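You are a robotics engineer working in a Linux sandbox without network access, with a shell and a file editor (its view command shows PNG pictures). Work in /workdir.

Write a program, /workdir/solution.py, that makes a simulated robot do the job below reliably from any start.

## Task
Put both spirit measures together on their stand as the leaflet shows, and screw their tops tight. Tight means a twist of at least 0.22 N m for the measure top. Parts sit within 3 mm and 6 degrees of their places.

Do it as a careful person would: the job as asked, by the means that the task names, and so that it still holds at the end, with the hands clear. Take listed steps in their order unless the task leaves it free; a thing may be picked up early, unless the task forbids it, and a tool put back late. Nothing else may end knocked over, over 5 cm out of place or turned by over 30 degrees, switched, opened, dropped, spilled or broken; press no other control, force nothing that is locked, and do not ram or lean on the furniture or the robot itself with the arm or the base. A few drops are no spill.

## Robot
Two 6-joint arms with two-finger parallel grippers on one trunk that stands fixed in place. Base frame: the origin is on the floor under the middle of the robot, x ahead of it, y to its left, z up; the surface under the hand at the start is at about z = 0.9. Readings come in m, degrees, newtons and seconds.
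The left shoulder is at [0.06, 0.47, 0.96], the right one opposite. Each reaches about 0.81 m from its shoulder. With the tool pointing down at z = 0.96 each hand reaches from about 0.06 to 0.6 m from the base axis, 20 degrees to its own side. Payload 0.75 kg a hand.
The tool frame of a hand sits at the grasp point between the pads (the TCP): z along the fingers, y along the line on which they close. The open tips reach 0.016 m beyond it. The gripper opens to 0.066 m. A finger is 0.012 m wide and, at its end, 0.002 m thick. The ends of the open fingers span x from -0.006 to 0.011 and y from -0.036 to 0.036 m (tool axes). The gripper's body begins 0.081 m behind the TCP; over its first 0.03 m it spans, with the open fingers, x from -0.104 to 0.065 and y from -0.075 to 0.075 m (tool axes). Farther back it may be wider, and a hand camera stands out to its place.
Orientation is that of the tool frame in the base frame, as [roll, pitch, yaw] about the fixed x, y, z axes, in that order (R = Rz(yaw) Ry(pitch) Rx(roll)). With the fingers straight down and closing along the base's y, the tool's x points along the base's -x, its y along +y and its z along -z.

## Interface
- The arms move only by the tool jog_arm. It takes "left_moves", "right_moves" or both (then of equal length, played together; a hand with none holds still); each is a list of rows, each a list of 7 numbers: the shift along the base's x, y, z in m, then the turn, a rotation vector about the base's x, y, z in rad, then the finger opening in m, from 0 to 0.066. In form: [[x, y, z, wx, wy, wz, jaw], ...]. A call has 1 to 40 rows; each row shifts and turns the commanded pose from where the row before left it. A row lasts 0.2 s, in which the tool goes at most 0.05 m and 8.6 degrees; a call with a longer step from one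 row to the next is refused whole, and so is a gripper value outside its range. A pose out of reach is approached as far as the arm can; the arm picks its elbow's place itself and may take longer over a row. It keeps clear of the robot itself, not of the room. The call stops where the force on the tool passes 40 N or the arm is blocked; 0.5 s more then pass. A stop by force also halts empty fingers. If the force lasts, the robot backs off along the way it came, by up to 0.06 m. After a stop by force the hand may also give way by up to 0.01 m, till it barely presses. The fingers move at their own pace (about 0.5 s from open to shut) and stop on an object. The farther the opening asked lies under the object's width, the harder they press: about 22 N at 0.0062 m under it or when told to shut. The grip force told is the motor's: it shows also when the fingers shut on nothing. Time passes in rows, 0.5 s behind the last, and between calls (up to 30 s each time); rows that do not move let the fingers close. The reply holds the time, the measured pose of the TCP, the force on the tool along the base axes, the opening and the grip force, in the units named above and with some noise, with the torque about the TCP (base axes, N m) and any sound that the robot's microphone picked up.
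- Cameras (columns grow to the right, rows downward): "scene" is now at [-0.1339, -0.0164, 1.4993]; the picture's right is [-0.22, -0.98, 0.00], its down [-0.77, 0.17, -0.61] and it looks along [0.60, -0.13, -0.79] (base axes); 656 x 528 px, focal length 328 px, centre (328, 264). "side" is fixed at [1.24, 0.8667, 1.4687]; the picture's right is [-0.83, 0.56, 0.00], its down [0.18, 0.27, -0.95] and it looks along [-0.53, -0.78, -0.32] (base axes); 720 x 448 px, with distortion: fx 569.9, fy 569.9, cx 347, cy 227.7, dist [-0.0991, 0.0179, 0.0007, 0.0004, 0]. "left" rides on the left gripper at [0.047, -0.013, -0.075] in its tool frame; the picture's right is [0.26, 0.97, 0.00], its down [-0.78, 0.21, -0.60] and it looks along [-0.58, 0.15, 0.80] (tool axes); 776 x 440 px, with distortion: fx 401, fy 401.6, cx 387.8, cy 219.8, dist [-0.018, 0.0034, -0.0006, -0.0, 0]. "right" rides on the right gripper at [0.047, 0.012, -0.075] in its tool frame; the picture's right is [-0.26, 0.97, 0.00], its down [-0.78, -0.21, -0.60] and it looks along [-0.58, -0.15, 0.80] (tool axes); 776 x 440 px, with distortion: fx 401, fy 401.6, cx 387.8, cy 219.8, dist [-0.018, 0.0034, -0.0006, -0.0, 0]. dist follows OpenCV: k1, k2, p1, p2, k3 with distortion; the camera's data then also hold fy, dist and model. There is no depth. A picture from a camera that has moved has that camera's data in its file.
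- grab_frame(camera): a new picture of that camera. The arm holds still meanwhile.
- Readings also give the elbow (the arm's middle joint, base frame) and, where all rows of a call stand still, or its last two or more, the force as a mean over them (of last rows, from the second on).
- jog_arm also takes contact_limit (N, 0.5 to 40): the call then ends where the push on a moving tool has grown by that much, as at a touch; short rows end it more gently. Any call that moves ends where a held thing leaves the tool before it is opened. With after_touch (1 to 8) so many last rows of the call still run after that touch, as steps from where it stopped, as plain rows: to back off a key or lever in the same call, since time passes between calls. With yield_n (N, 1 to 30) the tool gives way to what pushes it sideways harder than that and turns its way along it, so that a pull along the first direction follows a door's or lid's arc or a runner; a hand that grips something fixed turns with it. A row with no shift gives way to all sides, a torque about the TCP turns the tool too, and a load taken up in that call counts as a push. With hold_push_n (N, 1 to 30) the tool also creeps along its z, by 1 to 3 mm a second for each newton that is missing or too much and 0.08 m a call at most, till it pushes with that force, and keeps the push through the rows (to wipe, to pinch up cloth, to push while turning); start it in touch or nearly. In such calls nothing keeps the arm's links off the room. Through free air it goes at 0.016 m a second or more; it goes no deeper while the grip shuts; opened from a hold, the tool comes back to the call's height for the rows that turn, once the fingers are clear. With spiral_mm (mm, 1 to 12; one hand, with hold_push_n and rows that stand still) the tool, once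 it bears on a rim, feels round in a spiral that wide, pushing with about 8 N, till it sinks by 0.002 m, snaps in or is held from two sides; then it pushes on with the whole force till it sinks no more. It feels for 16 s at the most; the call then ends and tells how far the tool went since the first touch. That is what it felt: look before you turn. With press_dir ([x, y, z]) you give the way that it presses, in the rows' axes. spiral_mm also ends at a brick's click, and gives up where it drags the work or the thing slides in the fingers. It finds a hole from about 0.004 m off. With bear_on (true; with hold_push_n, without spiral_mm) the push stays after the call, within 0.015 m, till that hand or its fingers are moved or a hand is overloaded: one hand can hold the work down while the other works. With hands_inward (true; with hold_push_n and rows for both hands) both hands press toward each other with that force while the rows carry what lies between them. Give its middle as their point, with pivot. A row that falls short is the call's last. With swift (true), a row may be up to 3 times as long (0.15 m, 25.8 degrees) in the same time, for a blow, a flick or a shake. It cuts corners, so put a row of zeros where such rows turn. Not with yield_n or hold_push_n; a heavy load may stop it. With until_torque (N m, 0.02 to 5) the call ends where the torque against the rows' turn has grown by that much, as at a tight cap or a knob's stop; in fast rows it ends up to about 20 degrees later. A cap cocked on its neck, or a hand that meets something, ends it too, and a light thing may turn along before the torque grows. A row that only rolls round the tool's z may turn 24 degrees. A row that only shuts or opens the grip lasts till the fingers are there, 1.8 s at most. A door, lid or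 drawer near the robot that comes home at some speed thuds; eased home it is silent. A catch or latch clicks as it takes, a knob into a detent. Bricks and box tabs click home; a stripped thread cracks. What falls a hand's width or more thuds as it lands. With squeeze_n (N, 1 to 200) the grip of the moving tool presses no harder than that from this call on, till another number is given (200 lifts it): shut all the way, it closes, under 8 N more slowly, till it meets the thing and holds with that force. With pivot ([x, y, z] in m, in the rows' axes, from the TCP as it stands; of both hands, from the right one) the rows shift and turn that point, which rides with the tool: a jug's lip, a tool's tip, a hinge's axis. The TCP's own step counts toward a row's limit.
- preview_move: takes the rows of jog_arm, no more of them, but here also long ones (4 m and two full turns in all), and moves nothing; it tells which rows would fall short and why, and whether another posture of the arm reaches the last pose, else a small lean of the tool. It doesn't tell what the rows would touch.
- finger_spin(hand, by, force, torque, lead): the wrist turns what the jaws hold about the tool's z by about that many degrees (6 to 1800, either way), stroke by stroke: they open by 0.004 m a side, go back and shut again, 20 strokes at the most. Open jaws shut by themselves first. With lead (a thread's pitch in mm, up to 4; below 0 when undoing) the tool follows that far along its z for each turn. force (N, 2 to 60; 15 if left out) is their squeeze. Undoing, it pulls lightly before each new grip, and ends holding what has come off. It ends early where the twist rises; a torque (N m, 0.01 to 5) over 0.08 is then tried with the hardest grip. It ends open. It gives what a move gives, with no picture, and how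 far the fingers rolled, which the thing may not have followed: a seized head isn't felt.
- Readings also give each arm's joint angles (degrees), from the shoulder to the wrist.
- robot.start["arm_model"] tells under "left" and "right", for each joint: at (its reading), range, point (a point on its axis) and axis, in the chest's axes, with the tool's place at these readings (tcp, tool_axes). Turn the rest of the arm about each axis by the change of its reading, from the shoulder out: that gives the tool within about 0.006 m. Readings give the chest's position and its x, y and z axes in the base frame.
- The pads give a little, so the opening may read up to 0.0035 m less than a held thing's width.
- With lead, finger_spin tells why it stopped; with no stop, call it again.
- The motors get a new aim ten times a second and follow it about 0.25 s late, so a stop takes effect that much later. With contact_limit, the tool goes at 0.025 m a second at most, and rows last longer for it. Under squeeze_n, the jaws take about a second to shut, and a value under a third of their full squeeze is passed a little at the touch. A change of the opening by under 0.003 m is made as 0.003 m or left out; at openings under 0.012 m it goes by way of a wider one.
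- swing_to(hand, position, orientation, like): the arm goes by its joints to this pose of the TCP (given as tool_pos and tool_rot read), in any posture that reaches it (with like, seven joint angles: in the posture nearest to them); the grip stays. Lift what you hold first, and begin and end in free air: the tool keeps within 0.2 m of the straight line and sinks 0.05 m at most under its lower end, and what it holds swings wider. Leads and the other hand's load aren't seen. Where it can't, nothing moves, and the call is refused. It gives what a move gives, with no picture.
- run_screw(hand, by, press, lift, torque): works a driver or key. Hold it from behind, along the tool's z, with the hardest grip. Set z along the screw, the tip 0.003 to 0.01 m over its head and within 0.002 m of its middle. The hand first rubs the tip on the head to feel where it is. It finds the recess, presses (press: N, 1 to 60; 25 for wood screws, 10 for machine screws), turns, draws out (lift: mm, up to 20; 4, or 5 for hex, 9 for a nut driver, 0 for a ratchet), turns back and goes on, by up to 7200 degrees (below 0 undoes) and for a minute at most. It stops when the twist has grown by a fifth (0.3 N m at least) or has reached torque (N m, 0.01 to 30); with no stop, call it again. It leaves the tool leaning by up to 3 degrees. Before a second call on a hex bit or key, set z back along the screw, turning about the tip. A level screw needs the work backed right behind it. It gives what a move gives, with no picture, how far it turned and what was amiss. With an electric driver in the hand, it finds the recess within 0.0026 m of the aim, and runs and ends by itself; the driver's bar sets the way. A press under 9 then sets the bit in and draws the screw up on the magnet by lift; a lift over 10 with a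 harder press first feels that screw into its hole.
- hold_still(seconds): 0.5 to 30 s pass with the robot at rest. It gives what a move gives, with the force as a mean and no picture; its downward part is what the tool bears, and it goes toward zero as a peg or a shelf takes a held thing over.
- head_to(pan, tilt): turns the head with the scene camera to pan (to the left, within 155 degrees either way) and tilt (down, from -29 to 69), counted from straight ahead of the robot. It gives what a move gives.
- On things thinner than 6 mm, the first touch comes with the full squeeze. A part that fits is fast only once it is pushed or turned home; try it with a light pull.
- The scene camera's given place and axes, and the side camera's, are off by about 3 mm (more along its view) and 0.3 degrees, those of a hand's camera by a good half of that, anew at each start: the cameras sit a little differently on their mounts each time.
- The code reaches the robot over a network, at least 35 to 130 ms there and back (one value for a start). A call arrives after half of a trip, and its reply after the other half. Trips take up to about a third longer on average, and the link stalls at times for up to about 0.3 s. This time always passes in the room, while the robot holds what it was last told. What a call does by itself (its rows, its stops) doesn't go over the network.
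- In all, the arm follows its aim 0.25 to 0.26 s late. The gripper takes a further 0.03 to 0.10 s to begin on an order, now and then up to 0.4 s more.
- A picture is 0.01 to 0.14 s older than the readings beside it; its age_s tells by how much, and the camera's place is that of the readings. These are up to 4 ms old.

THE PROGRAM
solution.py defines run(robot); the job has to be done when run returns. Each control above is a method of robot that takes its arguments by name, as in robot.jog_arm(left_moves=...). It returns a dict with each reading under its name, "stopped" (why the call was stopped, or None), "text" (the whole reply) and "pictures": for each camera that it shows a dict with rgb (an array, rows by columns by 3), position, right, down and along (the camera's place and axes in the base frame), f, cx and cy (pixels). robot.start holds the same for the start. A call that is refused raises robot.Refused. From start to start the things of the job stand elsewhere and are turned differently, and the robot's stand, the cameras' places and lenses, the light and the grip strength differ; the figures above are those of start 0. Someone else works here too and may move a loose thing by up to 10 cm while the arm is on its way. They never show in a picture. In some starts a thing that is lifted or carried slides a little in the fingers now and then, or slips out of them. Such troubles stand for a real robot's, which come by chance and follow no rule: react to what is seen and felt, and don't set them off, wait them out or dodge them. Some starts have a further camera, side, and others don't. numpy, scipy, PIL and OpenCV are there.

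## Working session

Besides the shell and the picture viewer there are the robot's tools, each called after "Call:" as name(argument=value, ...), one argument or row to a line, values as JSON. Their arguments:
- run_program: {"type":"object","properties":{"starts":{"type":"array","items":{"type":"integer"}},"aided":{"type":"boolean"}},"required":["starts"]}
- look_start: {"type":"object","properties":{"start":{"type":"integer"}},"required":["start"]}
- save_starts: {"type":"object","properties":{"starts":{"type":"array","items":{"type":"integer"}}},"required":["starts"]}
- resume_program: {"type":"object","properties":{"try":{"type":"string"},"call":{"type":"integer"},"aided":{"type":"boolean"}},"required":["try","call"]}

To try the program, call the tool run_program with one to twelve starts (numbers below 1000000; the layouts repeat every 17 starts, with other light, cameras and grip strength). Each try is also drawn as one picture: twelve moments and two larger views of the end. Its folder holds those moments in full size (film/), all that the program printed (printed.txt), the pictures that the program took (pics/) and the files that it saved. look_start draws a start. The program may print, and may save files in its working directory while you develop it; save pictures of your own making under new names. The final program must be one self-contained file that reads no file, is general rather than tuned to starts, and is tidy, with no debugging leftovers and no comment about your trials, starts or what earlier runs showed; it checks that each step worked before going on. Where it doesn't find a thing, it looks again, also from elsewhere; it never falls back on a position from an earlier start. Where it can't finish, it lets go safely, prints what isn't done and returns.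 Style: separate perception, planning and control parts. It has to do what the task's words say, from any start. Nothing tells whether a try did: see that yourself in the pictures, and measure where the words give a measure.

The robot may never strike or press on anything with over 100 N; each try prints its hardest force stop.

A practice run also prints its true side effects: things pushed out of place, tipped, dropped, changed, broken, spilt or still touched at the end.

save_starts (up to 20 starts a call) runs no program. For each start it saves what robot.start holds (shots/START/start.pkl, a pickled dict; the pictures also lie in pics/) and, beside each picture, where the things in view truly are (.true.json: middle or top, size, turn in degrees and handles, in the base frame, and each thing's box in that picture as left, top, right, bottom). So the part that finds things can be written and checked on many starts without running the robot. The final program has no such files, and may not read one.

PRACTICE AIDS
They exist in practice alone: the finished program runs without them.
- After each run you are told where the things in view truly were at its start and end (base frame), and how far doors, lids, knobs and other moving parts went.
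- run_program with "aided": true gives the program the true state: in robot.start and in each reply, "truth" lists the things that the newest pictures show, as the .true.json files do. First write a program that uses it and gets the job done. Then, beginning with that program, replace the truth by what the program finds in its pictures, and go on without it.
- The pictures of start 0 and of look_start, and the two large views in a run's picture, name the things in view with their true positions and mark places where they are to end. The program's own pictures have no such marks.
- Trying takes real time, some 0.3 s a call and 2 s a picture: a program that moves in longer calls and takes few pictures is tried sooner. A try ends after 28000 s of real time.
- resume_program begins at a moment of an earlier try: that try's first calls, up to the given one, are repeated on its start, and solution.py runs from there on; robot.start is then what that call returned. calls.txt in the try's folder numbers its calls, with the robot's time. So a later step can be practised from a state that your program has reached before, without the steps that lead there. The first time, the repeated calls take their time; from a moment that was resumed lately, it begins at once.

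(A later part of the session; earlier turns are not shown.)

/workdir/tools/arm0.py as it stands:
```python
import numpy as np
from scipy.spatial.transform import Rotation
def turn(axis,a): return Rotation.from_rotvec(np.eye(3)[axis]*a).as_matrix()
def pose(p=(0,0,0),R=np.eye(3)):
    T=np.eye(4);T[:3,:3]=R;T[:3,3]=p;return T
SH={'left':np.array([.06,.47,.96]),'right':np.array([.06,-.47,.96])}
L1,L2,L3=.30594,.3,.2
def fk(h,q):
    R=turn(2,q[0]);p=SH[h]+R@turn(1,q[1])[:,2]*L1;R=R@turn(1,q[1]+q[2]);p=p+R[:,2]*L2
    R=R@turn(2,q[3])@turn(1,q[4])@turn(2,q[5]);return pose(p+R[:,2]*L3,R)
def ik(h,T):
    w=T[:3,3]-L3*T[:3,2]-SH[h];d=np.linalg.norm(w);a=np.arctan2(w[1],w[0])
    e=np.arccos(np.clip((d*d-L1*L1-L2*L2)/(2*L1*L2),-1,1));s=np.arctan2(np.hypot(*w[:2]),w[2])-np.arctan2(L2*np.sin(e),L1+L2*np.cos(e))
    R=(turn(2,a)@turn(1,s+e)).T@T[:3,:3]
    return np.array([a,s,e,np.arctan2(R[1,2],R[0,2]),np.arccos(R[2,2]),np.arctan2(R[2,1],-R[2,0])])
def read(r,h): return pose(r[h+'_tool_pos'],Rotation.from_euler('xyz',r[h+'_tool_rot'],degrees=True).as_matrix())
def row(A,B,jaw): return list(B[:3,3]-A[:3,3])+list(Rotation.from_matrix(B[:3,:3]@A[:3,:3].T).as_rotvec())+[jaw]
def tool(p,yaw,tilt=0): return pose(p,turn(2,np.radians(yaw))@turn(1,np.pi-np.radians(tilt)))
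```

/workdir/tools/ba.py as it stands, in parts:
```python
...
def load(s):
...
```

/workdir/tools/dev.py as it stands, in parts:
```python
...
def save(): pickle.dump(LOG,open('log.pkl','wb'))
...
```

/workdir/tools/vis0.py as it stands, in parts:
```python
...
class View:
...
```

Call:
run_program(
  starts=[0,2,7],
)

```text
start 0: the program ran to its end; ended at 93 s after 78 calls; force stops 0; side effects: none; picture: runs/012_start0/film.png
truly, at the start (base frame, m): measure stand middle [0.395, -0.03, 0.976], turned -90.0 degrees; push bar middle [0.273, -0.088, 0.906], turned 91.0 degrees; spring middle [0.292, 0.034, 0.909], turned -45.0 degrees; valve body middle [0.406, -0.276, 0.913], turned 10.0 degrees; seal ring middle [0.446, -0.445, 0.915], turned -83.0 degrees; plunger middle [0.331, -0.056, 0.91], turned -19.0 degrees; short chamber middle [0.373, 0.24, 0.921], turned -84.0 degrees; cork collar middle [0.421, -0.34, 0.91], turned 56.0 degrees; push bar middle [0.295, 0.147, 0.906], turned 103.0 degrees; spring middle [0.458, -0.049, 0.909], turned 164.0 degrees; valve body middle [0.299, -0.445, 0.913], turned 28.0 degrees; seal ring middle [0.455, -0.52, 0.915], turned -83.0 degrees; plunger middle [0.375, 0.136, 0.91], turned 156.0 degrees; tall chamber middle [0.318, -0.314, 0.934], turned -174.0 degrees; cork collar middle [0.373, -0.537, 0.91], turned 13.0 degrees; measure top middle [0.321, -0.196, 0.918], turned 18.0 degrees
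truly, at the end (base frame, m): measure stand middle [0.395, -0.03, 0.976], turned -90.0 degrees; push bar middle [0.273, -0.088, 0.906], turned 91.0 degrees; spring middle [0.292, 0.034, 0.909], turned -45.0 degrees; valve body middle [0.406, -0.276, 0.913], turned 10.0 degrees; seal ring middle [0.446, -0.445, 0.915], turned -83.0 degrees; plunger middle [0.331, -0.056, 0.91], turned -19.0 degrees; short chamber middle [0.373, 0.24, 0.921], turned -84.0 degrees; cork collar middle [0.421, -0.34, 0.91], turned 56.0 degrees; push bar middle [0.295, 0.147, 0.906], turned 103.0 degrees; spring middle [0.458, -0.049, 0.909], turned 164.0 degrees; valve body middle [0.299, -0.445, 0.913], turned 28.0 degrees; seal ring middle [0.455, -0.52, 0.915], turned -83.0 degrees; plunger middle [0.375, 0.136, 0.91], turned 156.0 degrees; tall chamber middle [0.318, -0.314, 0.934], turned -174.0 degrees; cork collar middle [0.373, -0.537, 0.91], turned 13.0 degrees; measure top middle [0.321, -0.196, 0.918], turned 18.0 degrees

start 2: the program ran to its end; ended at 92 s after 78 calls; force stops 0; side effects: none; picture: runs/012_start2/film.png
truly, at the start (base frame, m): measure stand middle [0.395, -0.045, 0.976], turned -91.0 degrees; push bar middle [0.283, 0.136, 0.906], turned -87.0 degrees; spring middle [0.272, 0.224, 0.909], turned -25.0 degrees; valve body middle [0.289, -0.119, 0.913], turned 124.0 degrees; seal ring middle [0.392, -0.407, 0.915], turned -98.0 degrees; plunger middle [0.415, 0.317, 0.91], turned 98.0 degrees; short chamber middle [0.364, 0.113, 0.921], turned 38.0 degrees; cork collar middle [0.476, -0.493, 0.91], turned 11.0 degrees; push bar middle [0.346, 0.231, 0.906], turned 144.0 degrees; spring middle [0.31, 0.038, 0.909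], turned -104.0 degrees; valve body middle [0.333, -0.215, 0.913], turned 150.0 degrees; seal ring middle [0.381, -0.482, 0.915], turned -98.0 degrees; plunger middle [0.415, 0.401, 0.91], turned 81.0 degrees; tall chamber middle [0.451, -0.306, 0.934], turned -97.0 degrees; cork collar middle [0.275, -0.239, 0.91], turned 97.0 degrees; measure top middle [0.297, -0.344, 0.918], turned 135.0 degrees
truly, at the end (base frame, m): measure stand middle [0.395, -0.045, 0.976], turned -91.0 degrees; push bar middle [0.283, 0.136, 0.906], turned -87.0 degrees; spring middle [0.272, 0.224, 0.909], turned -25.0 degrees; valve body middle [0.289, -0.119, 0.913], turned 124.0 degrees; seal ring middle [0.392, -0.407, 0.915], turned -98.0 degrees; plunger middle [0.415, 0.317, 0.91], turned 98.0 degrees; short chamber middle [0.364, 0.113, 0.921], turned 38.0 degrees; cork collar middle [0.476, -0.493, 0.91], turned 11.0 degrees; push bar middle [0.346, 0.231, 0.906], turned 144.0 degrees; spring middle [0.31, 0.038, 0.909], turned -104.0 degrees; valve body middle [0.333, -0.215, 0.913], turned 150.0 degrees; seal ring middle [0.381, -0.482, 0.915], turned -98.0 degrees; plunger middle [0.415, 0.401, 0.91], turned 81.0 degrees; tall chamber middle [0.451, -0.306, 0.934], turned -97.0 degrees; cork collar middle [0.275, -0.239, 0.91], turned 97.0 degrees; measure top middle [0.297, -0.344, 0.918], turned 135.0 degrees

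start 7: the program ran to its end; ended at 96 s after 78 calls; force stops 0; side effects: none; picture: runs/012_start7/film.png
truly, at the start (base frame, m): measure stand middle [0.407, -0.019, 0.976], turned -91.0 degrees; push bar middle [0.387, 0.135, 0.906], turned -166.0 degrees; spring middle [0.448, 0.189, 0.909], turned 46.0 degrees; valve body middle [0.382, -0.418, 0.913], turned -172.0 degrees; seal ring middle [0.473, -0.437, 0.915], turned -83.0 degrees; plunger middle [0.279, 0.325, 0.91], turned 152.0 degrees; short chamber middle [0.392, 0.355, 0.921], turned 40.0 degrees; cork collar middle [0.284, -0.354, 0.91], turned 48.0 degrees; push bar middle [0.309, -0.08, 0.906], turned -43.0 degrees; spring middle [0.313, 0.182, 0.909], turned 78.0 degrees; valve body middle [0.403, -0.218, 0.913], turned 13.0 degrees; seal ring middle [0.482, -0.511, 0.915], turned -83.0 degrees; plunger middle [0.386, 0.238, 0.91], turned -18.0 degrees; tall chamber middle [0.286, -0.556, 0.934], turned 17.0 degrees; cork collar middle [0.277, -0.442, 0.91], turned -160.0 degrees; measure top middle [0.435, -0.302, 0.918], turned -129.0 degrees
truly, at the end (base frame, m): measure stand middle [0.407, -0.019, 0.976], turned -91.0 degrees; push bar middle [0.387, 0.135, 0.906], turned -166.0 degrees; spring middle [0.448, 0.189, 0.909], turned 46.0 degrees; valve body middle [0.382, -0.418, 0.913], turned -172.0 degrees; seal ring middle [0.473, -0.437, 0.915], turned -83.0 degrees; plunger middle [0.279, 0.325, 0.91], turned 152.0 degrees; short chamber middle [0.392, 0.355, 0.921], turned 40.0 degrees; cork collar middle [0.284, -0.354, 0.91], turned 48.0 degrees; push bar middle [0.309, -0.08, 0.906], turned -43.0 degrees; spring middle [0.313, 0.182,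 0.909], turned 78.0 degrees; valve body middle [0.403, -0.218, 0.913], turned 13.0 degrees; seal ring middle [0.482, -0.511, 0.915], turned -83.0 degrees; plunger middle [0.386, 0.238, 0.91], turned -18.0 degrees; tall chamber middle [0.286, -0.556, 0.934], turned 17.0 degrees; cork collar middle [0.277, -0.442, 0.91], turned -160.0 degrees; measure top middle [0.435, -0.302, 0.918], turned -129.0 degrees
```

```bash
cd /workdir; cat > /tmp/f.py <<'EOF'
import sys; sys.path.insert(0,'/workdir/tools')
from arm0 import *
import pickle
np.set_printoptions(precision=1,suppress=True,linewidth=200)
L=pickle.load(open('runs/012_start0/log.pkl','rb'))
for tag,Q,r in L[:26]: print(f'{tag:9}',*[(ik(h,read(r,h))-Q[h])*1000 for h in Q],r['right_wrist_force'])
for s in (0,2,7):
  L=pickle.load(open(f'runs/012_start{s}/log.pkl','rb'))
  for h in ('left','right'):
    o=[]
    for k in range(3):
        e=[(ik(h,read(r,h))-Q[h])*1000 for tag,Q,r in L[26*k+22:26*k+26]];o+=[(e[3]-e[1])/2,(e[3]+e[1])/2]
    print(s,h[0],*o)
EOF
python /tmp/f.py
```

```text
pose      [  9.9  20.7 -17.2 -18.5  21.6   4.2] [ -6.4  25.1 -12.6  15.1  12.4   0.6] [5.1, 6.9, 3.9]
wait      [ 10.3  20.1 -16.2 -18.5  21.1   4.5] [ -6.3  24.5 -11.6  15.1  12.    0.6] [5.7, 6.5, 4.4]
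wait      [ 10.7  19.1 -14.6 -18.5  20.5   3.2] [ -6.7  23.5 -10.   15.1  11.4   2. ] [4.8, 6.2, 1.7]
all 20    [ 10.   -0.1 -17.1 -22.2  13.3   6.1] [-11.1   2.7  -9.9  12.1   2.  -10.6] [3.4, 2.1, 2.6]
all 23    [ 10.4  -3.4 -15.  -20.9  15.7   7.1] [-11.7  -0.2 -11.8  14.4   8.3 -10.1] [3.0, 2.5, 3.4]
all 24    [  9.6  -3.5 -16.3 -21.7  15.9   6.2] [-12.6  -0.6 -12.9  13.4   8.4 -11.1] [2.4, 1.1, 2.0]
all 25    [ 11.1  -5.7 -12.7 -20.6  14.8   8.1] [-11.1  -1.8 -11.6  12.6  10.5  -7.7] [0.5, -1.1, 0.9]
all 23    [ 13.   -2.6 -11.7 -18.5  18.4  10. ] [-10.   -0.3  -8.7  16.3  12.1  -6.4] [-1.3, -1.2, -0.4]
all 20    [ 15.7   1.5  -9.  -17.4  19.1  12.4] [-8.5  2.4 -5.  17.5 14.7 -3.3] [-1.2, -0.2, -0.3]
all 17    [ 15.    3.7  -5.9 -14.8  19.3  11.7] [-7.2  5.5 -2.3 18.7 14.5 -2.4] [0.2, 1.0, 0.6]
all 14    [ 15.9   6.5  -3.7 -17.4  21.8  11.9] [-7.9  9.6 -2.1 19.7 19.2 -3.3] [-2.6, -1.9, -4.3]
all 11    [ 14.7   8.7  -2.1 -15.1  18.3  10.6] [-7.7 10.7  2.5 17.5 15.5 -2.3] [0.1, -0.1, -1.3]
all 8     [ 12.6  12.2  -6.  -12.7  22.4   6.7] [-6.  14.   2.7 15.2 19.2 -1.2] [-2.2, -0.8, -3.7]
all 5     [ 16.1  13.4  -2.  -17.1  17.8   9.3] [-9.  16.   4.9 19.8 13.7 -4.2] [-0.5, -1.6, -3.1]
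all 2     [ 15.4  18.4  -9.2 -19.7  22.3  11.4] [-9.6 19.7  2.7 21.1 15.9 -5. ] [-0.7, 0.0, -3.8]
all -1    [ 15.1  19.8  -9.8 -17.2  21.6   9.4] [-8.8 22.7  3.2 17.2 16.1 -5.1] [0.0, 0.2, -3.2]
all -4    [ 14.7  22.4  -7.7 -19.7  24.2   8.3] [-12.4  24.9   3.1  22.   16.2  -6.9] [-0.3, -0.6, -3.9]
all -10   [ 16.2  21.3  -4.5 -17.9  21.    9.5] [-7.6 25.3 -0.6 16.6 16.  -3.4] [0.9, 1.3, -2.5]
all -11   [ 16.   22.1  -8.2 -17.   21.7   9.4] [-7.1 25.7 -0.6 17.6 16.8 -2.9] [1.3, 1.1, -1.8]
all -12   [ 16.1  22.4  -8.1 -16.1  22.5   9.5] [-9.1 27.4 -5.  18.8 19.2 -3.2] [1.3, 0.6, -1.1]
all -30   [ 19.1  24.2  -4.1 -21.8  23.7  17.6] [-7.4 24.   3.9 19.  14.3 -4.8] [0.4, 1.3, -4.0]
all 0     [ 10.5  -6.3 -14.  -21.4  12.4   8. ] [-14.2  -6.   -9.8  16.2   5.9  -7.2] [1.4, 0.7, 3.3]
big -100  [ 15.9  21.   -5.4 -18.8  20.1   9.6] [-11.4  26.8  -2.3  24.4  17.9 -14.2] [-0.4, 0.2, -2.5]
big 0     [ 10.9  -9.5 -19.1 -23.6  12.2  11.7] [-12.4 -10.6 -12.2  16.4   7.7  -7.1] [0.8, 1.0, 1.7]
big 100   [  9.9 -12.2 -18.4 -18.4  15.6  10.3] [-11.3 -13.  -12.   12.    6.9  -1.9] [0.8, 0.0, 1.7]
big 0     [ 16.1  23.9 -10.6 -16.1  24.   10.5] [-7.7 24.2  5.4 16.1 16.4 -2.3] [-1.0, 0.5, -3.6]
0 l [ 2.6 16.7  4.3  3.8  5.9 -0.6] [ 13.5   7.2 -14.9 -19.8  18.1  11.1] [ 5.3 16.7  5.   2.5  7.2  2.9] [ 11.3   7.5  -5.2 -23.7  14.2  16.6] [ 4.9 10.8  7.4  2.4  6.3  3.8] [ 19.   -1.3 -15.2 -16.5  21.5  20.1]
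0 r [ 2.4 17.4  8.8 -0.2  4.3  2.4] [-10.1   6.8  -3.4  16.2  12.   -4.7] [ 3.1 18.3  8.5 -0.5  1.1  4. ] [ -8.8   9.9  -2.2  19.9   7.8 -14.5] [ 3.1 13.7  6.6  1.2  6.7  4.9] [-16.8  -4.6  -7.   16.7  14.  -18.9]
2 l [ 1.7 14.4  4.4  2.  10.9  1.8] [  7.2   7.1  -7.8 -14.4  15.2   5.5] [-0.3 19.9 -4.6  7.5 12.7 -1.7] [  3.5   6.9   3.8 -18.7   8.2  11.8] [-0.1  7.6 12.4  2.2  3.6 -0.2] [ 15.2  -1.1 -11.  -13.2  19.8  15.4]
2 r [ 2.9 21.4  0.   3.5  4.9  2.5] [-8.1  4.2 -3.7 11.1 10.3 -4.3] [ 2.1 11.2 20.1  4.  -6.9  3. ] [-4.1 -0.3 10.2 16.1  5.5 -7.3] [ 7.4 13.3  4.9  2.8  4.4  5.6] [-24.2   2.6 -14.   16.7  14.7 -24.5]
7 l [ 4.7 13.7 10.4  2.8  2.   1.5] [ 10.8   6.1  -1.7 -15.4   6.6   7.4] [ 7.  17.4  6.3 -1.1  1.7  8.3] [ 13.7  11.1  -1.2 -25.9   6.6  22.2] [ 2.6 13.7  8.2  2.3 -0.   1.7] [ 16.4  -3.2  -9.2 -14.9  16.6  17.6]
7 r [ 1.1 20.2  2.9  1.4  8.4  0.6] [-11.5   9.3 -11.5  18.   13.4  -8.6] [ 1.8 19.5  3.2  1.2  6.9  3.8] [ -9.3   3.    5.6  23.1   8.6 -14.5] [ 1.6 15.4  8.7  1.   0.4 -0.2] [-25.6   1.5 -11.2  20.1  14.8 -24.3]
```

```bash
cd /workdir; cat > /tmp/f.py <<'EOF'
import sys; sys.path.insert(0,'/workdir/tools')
from arm0 import *
import pickle
np.set_printoptions(precision=1,suppress=True,linewidth=200)
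L=pickle.load(open('runs/012_start0/log.pkl','rb'))
h='right'
for tag,Q,r in L[:26]:
    T=read(r,h);C=fk(h,Q[h]);j=np.radians(np.array(r[h+'_joint angles'])[[0,1,3,4,5,6]]+[0,11.31,-11.31,0,0,0])
    print(f'{tag:9}',round(r['clock'],1),(T[:3,3]-C[:3,3])*1000,np.degrees(row(C,T,0)[3:6]),(j-Q[h])*1000,(T[:3,3]-fk(h,j)[:3,3])*1000)
print(L[5][2]['text'])
EOF
python /tmp/f.py
```

```text
pose      3.6 [ 1.4  2.6 -5.3] [-0.5  1.6 -0.3] [ -6.4  25.5 -12.4  15.7  13.1   0.6] [0.2 0.  0.2]
wait      4.4 [ 1.3  2.5 -5.4] [-0.5  1.6 -0.3] [ -6.4  25.5 -12.4  15.7  11.3   0.6] [-0.2 -0.4  0.1]
wait      6.7 [ 1.2  2.2 -5.5] [-0.5  1.6 -0.4] [ -6.4  23.8 -10.7  15.7  11.3   0.6] [ 0.1 -0.3 -0.1]
all 20    7.7 [2.3 0.3 2. ] [0.7 0.3 0. ] [-10.7   3.8 -11.5  13.2   1.8 -10.7] [-0.  -0.6 -0.1]
all 23    8.7 [ 1.3 -0.5  3.7] [ 0.7  0.5 -0. ] [-11.9   0.8 -12.8  15.4   7.5 -10.2] [-0.2 -0.4  0.1]
all 24    9.7 [ 1.8 -0.7  4.1] [ 0.8  0.4 -0. ] [-12.9  -0.2 -12.   14.4   6.5 -11.2] [-0.1 -0.3  0.4]
all 25    10.7 [ 1.  -1.1  4.2] [ 0.6  0.5 -0.1] [-10.5  -1.2 -13.   13.4  10.8  -8.7] [ 0.1 -0.5 -0.2]
all 23    11.6 [-0.3 -0.9  2.9] [ 0.5  0.8 -0.1] [-10.2   0.8  -9.3  17.1  12.8  -6.7] [ 0.  -0.2  0.2]
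all 20    12.6 [-1.5 -1.   0.9] [ 0.1  1.2 -0.2] [-8.9  3.8 -6.3 18.4 15.8 -5.5] [-0.1 -0.1  0.1]
all 17    13.6 [-2.  -0.6 -1. ] [-0.1  1.5 -0.2] [-7.7  6.8 -3.3 19.7 15.3 -4.2] [-0.1 -0.1  0.2]
all 14    14.6 [-2.3 -1.  -2.5] [-0.4  1.9 -0.2] [-8.2  9.8 -2.  19.2 18.3 -2.9] [-0.3 -0.   0.1]
all 11    15.5 [-2.  -1.2 -4.3] [-0.6  1.8 -0.2] [-6.9 12.8  1.  16.9 16.1 -3.4] [-0.1 -0.4  0.3]
all 8     16.5 [-2.3 -1.4 -5.6] [-1.   2.  -0.2] [-5.7 15.8  2.2 14.7 19.1 -2.2] [-0.2 -0.3  0.5]
all 5     17.5 [-1.6 -0.7 -7. ] [-0.7  2.2 -0.2] [-9.7 18.8  1.8 19.4 15.1 -6.2] [-0.7 -0.3  0.1]
all 2     18.5 [-1.3 -0.4 -7.8] [-0.8  2.4 -0.1] [-10.1  21.8   1.3  22.4  16.3  -6.7] [-0.2 -0.4  0.3]
all -1    19.4 [-0.8 -0.5 -9.1] [-1.1  2.3 -0.1] [-8.9 24.8  2.5 16.7 15.8 -5.4] [-0.4 -0.2  0.6]
all -4    20.4 [-0.3 -0.5 -9.9] [-1.   2.6 -0.2] [-11.1  26.    2.   21.5  17.1  -7.6] [ 0.2 -0.4  0.1]
all -10   21.4 [-0.2  0.5 -9.1] [-1.1  2.3 -0.1] [-8.6 26.8 -2.4 17.  17.9 -3.4] [-0.3  0.1 -0. ]
all -11   22.4 [-0.6  0.7 -9.3] [-1.1  2.4 -0.1] [-7.6 27.8 -1.4 18.  17.1 -2.4] [-0.3 -0.2  0.5]
all -12   23.4 [ 0.1  0.8 -8.5] [-1.   2.4 -0.2] [-8.4 28.8 -3.9 19.  18.1 -4.9] [ 0.1 -0.4  0.8]
all -30   24.3 [ -0.8   0.7 -10.3] [-1.   2.4 -0. ] [-7.8 25.9  1.8 19.5 15.2 -6.1] [-0.3 -0.3  0.1]
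all 0     25.4 [ 1.2 -1.5  5.1] [ 1.   0.3 -0.3] [-13.4  -4.1 -10.7  15.7   6.1  -8.1] [-0.1 -0.4  0.4]
big -100  26.8 [  1.1   1.8 -10.7] [-0.8  2.6  0.4] [-11.1  27.8  -3.2  23.2  18.8 -14.6] [-0.2  0.   0.1]
big 0     28.2 [ 0.3 -1.5  7.5] [ 1.3  0.1 -0.2] [-11.6  -9.4 -12.4  15.7   6.1  -8.1] [-0.2 -0.5  0.4]
big 100   29.6 [ 1.5 -0.4  7.9] [ 1.3 -0.  -0.6] [-12.1 -11.6 -13.   11.7   7.3  -1.7] [-0.4 -0.   0.2]
big 0     30.9 [ -1.1  -0.6 -10.2] [-1.3  2.4 -0.2] [-8.1 25.5  5.  17.5 16.6 -4.7] [-0.  -0.2  0.4]
clock: 9.7
left_tool_pos: [0.3046, 0.2134, 1.0807]
left_tool_rot: [-179.9, -3.9, 130.2]
left_wrist_force: [-0.4, -0.3, 1.7]
left_torque: [-0.06, -0.05, 0.0]
left_finger_gap: 0.066
left_grasp_force: 0.0
left_joint angles: [46.5, 1.8, 0.0, 84.0, -0.2, 98.2, -3.4]
left_elbow: [0.1069, 0.42, 1.258]
right_tool_pos: [0.2877, -0.1966, 1.0787]
right_tool_rot: [177.8, -3.8, -129.8]
right_wrist_force: [2.4, 1.1, 2.0]
right_torque: [0.08, -0.05, 0.01]
right_finger_gap: 0.066
right_grasp_force: 0.1
right_joint angles: [49.0, 1.9, 0.0, 84.3, 2.2, 97.6, -0.9]
right_elbow: [0.1059, -0.4171, 1.2581]
left joints allow a turn about the tool's z of: [170.0, -170.0]
right joints allow a turn about the tool's z of: [170.0, -170.0]
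chest position: [-0.0, -0.0001, 0.96]
chest axes: [[1.0, 0.0, 0.0], [0.0, 1.0, 0.0], [0.0, 0.0, 1.0]]
head pan, tilt: [-12.6, 52.2]
```

```bash
cd /workdir
cat > /tmp/m.py <<'EOF'
import sys; sys.path.insert(0,'/workdir/tools')
from vis0 import *
from arm0 import *
from PIL import Image
np.set_printoptions(precision=5,suppress=True,linewidth=200)
L=pickle.load(open('runs/010_start2/log.pkl','rb'))
print({k:v for k,v in L[5]['pic'].items() if k!='rgb'})
for h in ('left','right'):
    M=[np.linalg.inv(read(l['reading'],h))@pose(View(l['pic']).c,View(l['pic']).R) for s in (0,2,7) for l in pickle.load(open(f'runs/010_start{s}/log.pkl','rb'))[3:] if l['hand']==h]
    print(np.mean(M,0)[:3],np.std(M,0)[:3,3],np.std(M,0)[:3,:3].max())
L7=pickle.load(open('runs/007_start0/log.pkl','rb'));L11=pickle.load(open('runs/011_start0/log.pkl','rb'))
print([(i,l['tag']) for i,l in enumerate(L11) if 'bar' in l['tag'] or 'ring' in l['tag']])
g=lambda l:(np.sqrt(l['pic']['rgb']/255)*255).astype(np.uint8)[::-1,::-1]
S=[l for l in L11 if l['tag'] in('ring open','ring shut','bar side','bar open')]
Image.fromarray(np.vstack([np.hstack([g(x) for x in S[i:i+2]]) for i in (0,2)])).save('view/a.png')
EOF
python /tmp/m.py
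```

```text
{'position': array([ 0.1734, -0.2716,  1.1362]), 'right': array([-0.0925,  0.9957,  0.0016]), 'down': array([0.8016, 0.0736, 0.5933]), 'along': array([ 0.5907,  0.0562, -0.8049]), 'f': 401.0, 'cx': 387.8, 'cy': 219.8, 'fy': 401.6, 'dist': array([-0.018 ,  0.0034, -0.0006, -0.    ,  0.    ]), 'model': 'radial', 'age_s': 0.045}
[[ 0.2562  -0.77571 -0.57674  0.04696]
 [ 0.96662  0.20542  0.15309 -0.01247]
 [-0.00028 -0.59671  0.80245 -0.07589]] [0.00052 0.00045 0.00022] 0.0011283919555087438
[[-0.25574 -0.77583 -0.57679  0.04693]
 [ 0.96674 -0.20521 -0.15261  0.01248]
 [ 0.00004 -0.59664  0.80251 -0.07492]] [0.00051 0.00046 0.0002 ] 0.0010346311350617036
[(15, 'ring open'), (16, 'ring shut'), (17, 'ring held'), (18, 'ring side'), (19, 'ring under'), (25, 'spring open'), (26, 'spring shut'), (27, 'spring held'), (28, 'spring side'), (29, 'spring under'), (35, 'barpre'), (36, 'bar open'), (37, 'bar shut'), (38, 'bar held'), (39, 'bar side'), (40, 'bar under')]
```

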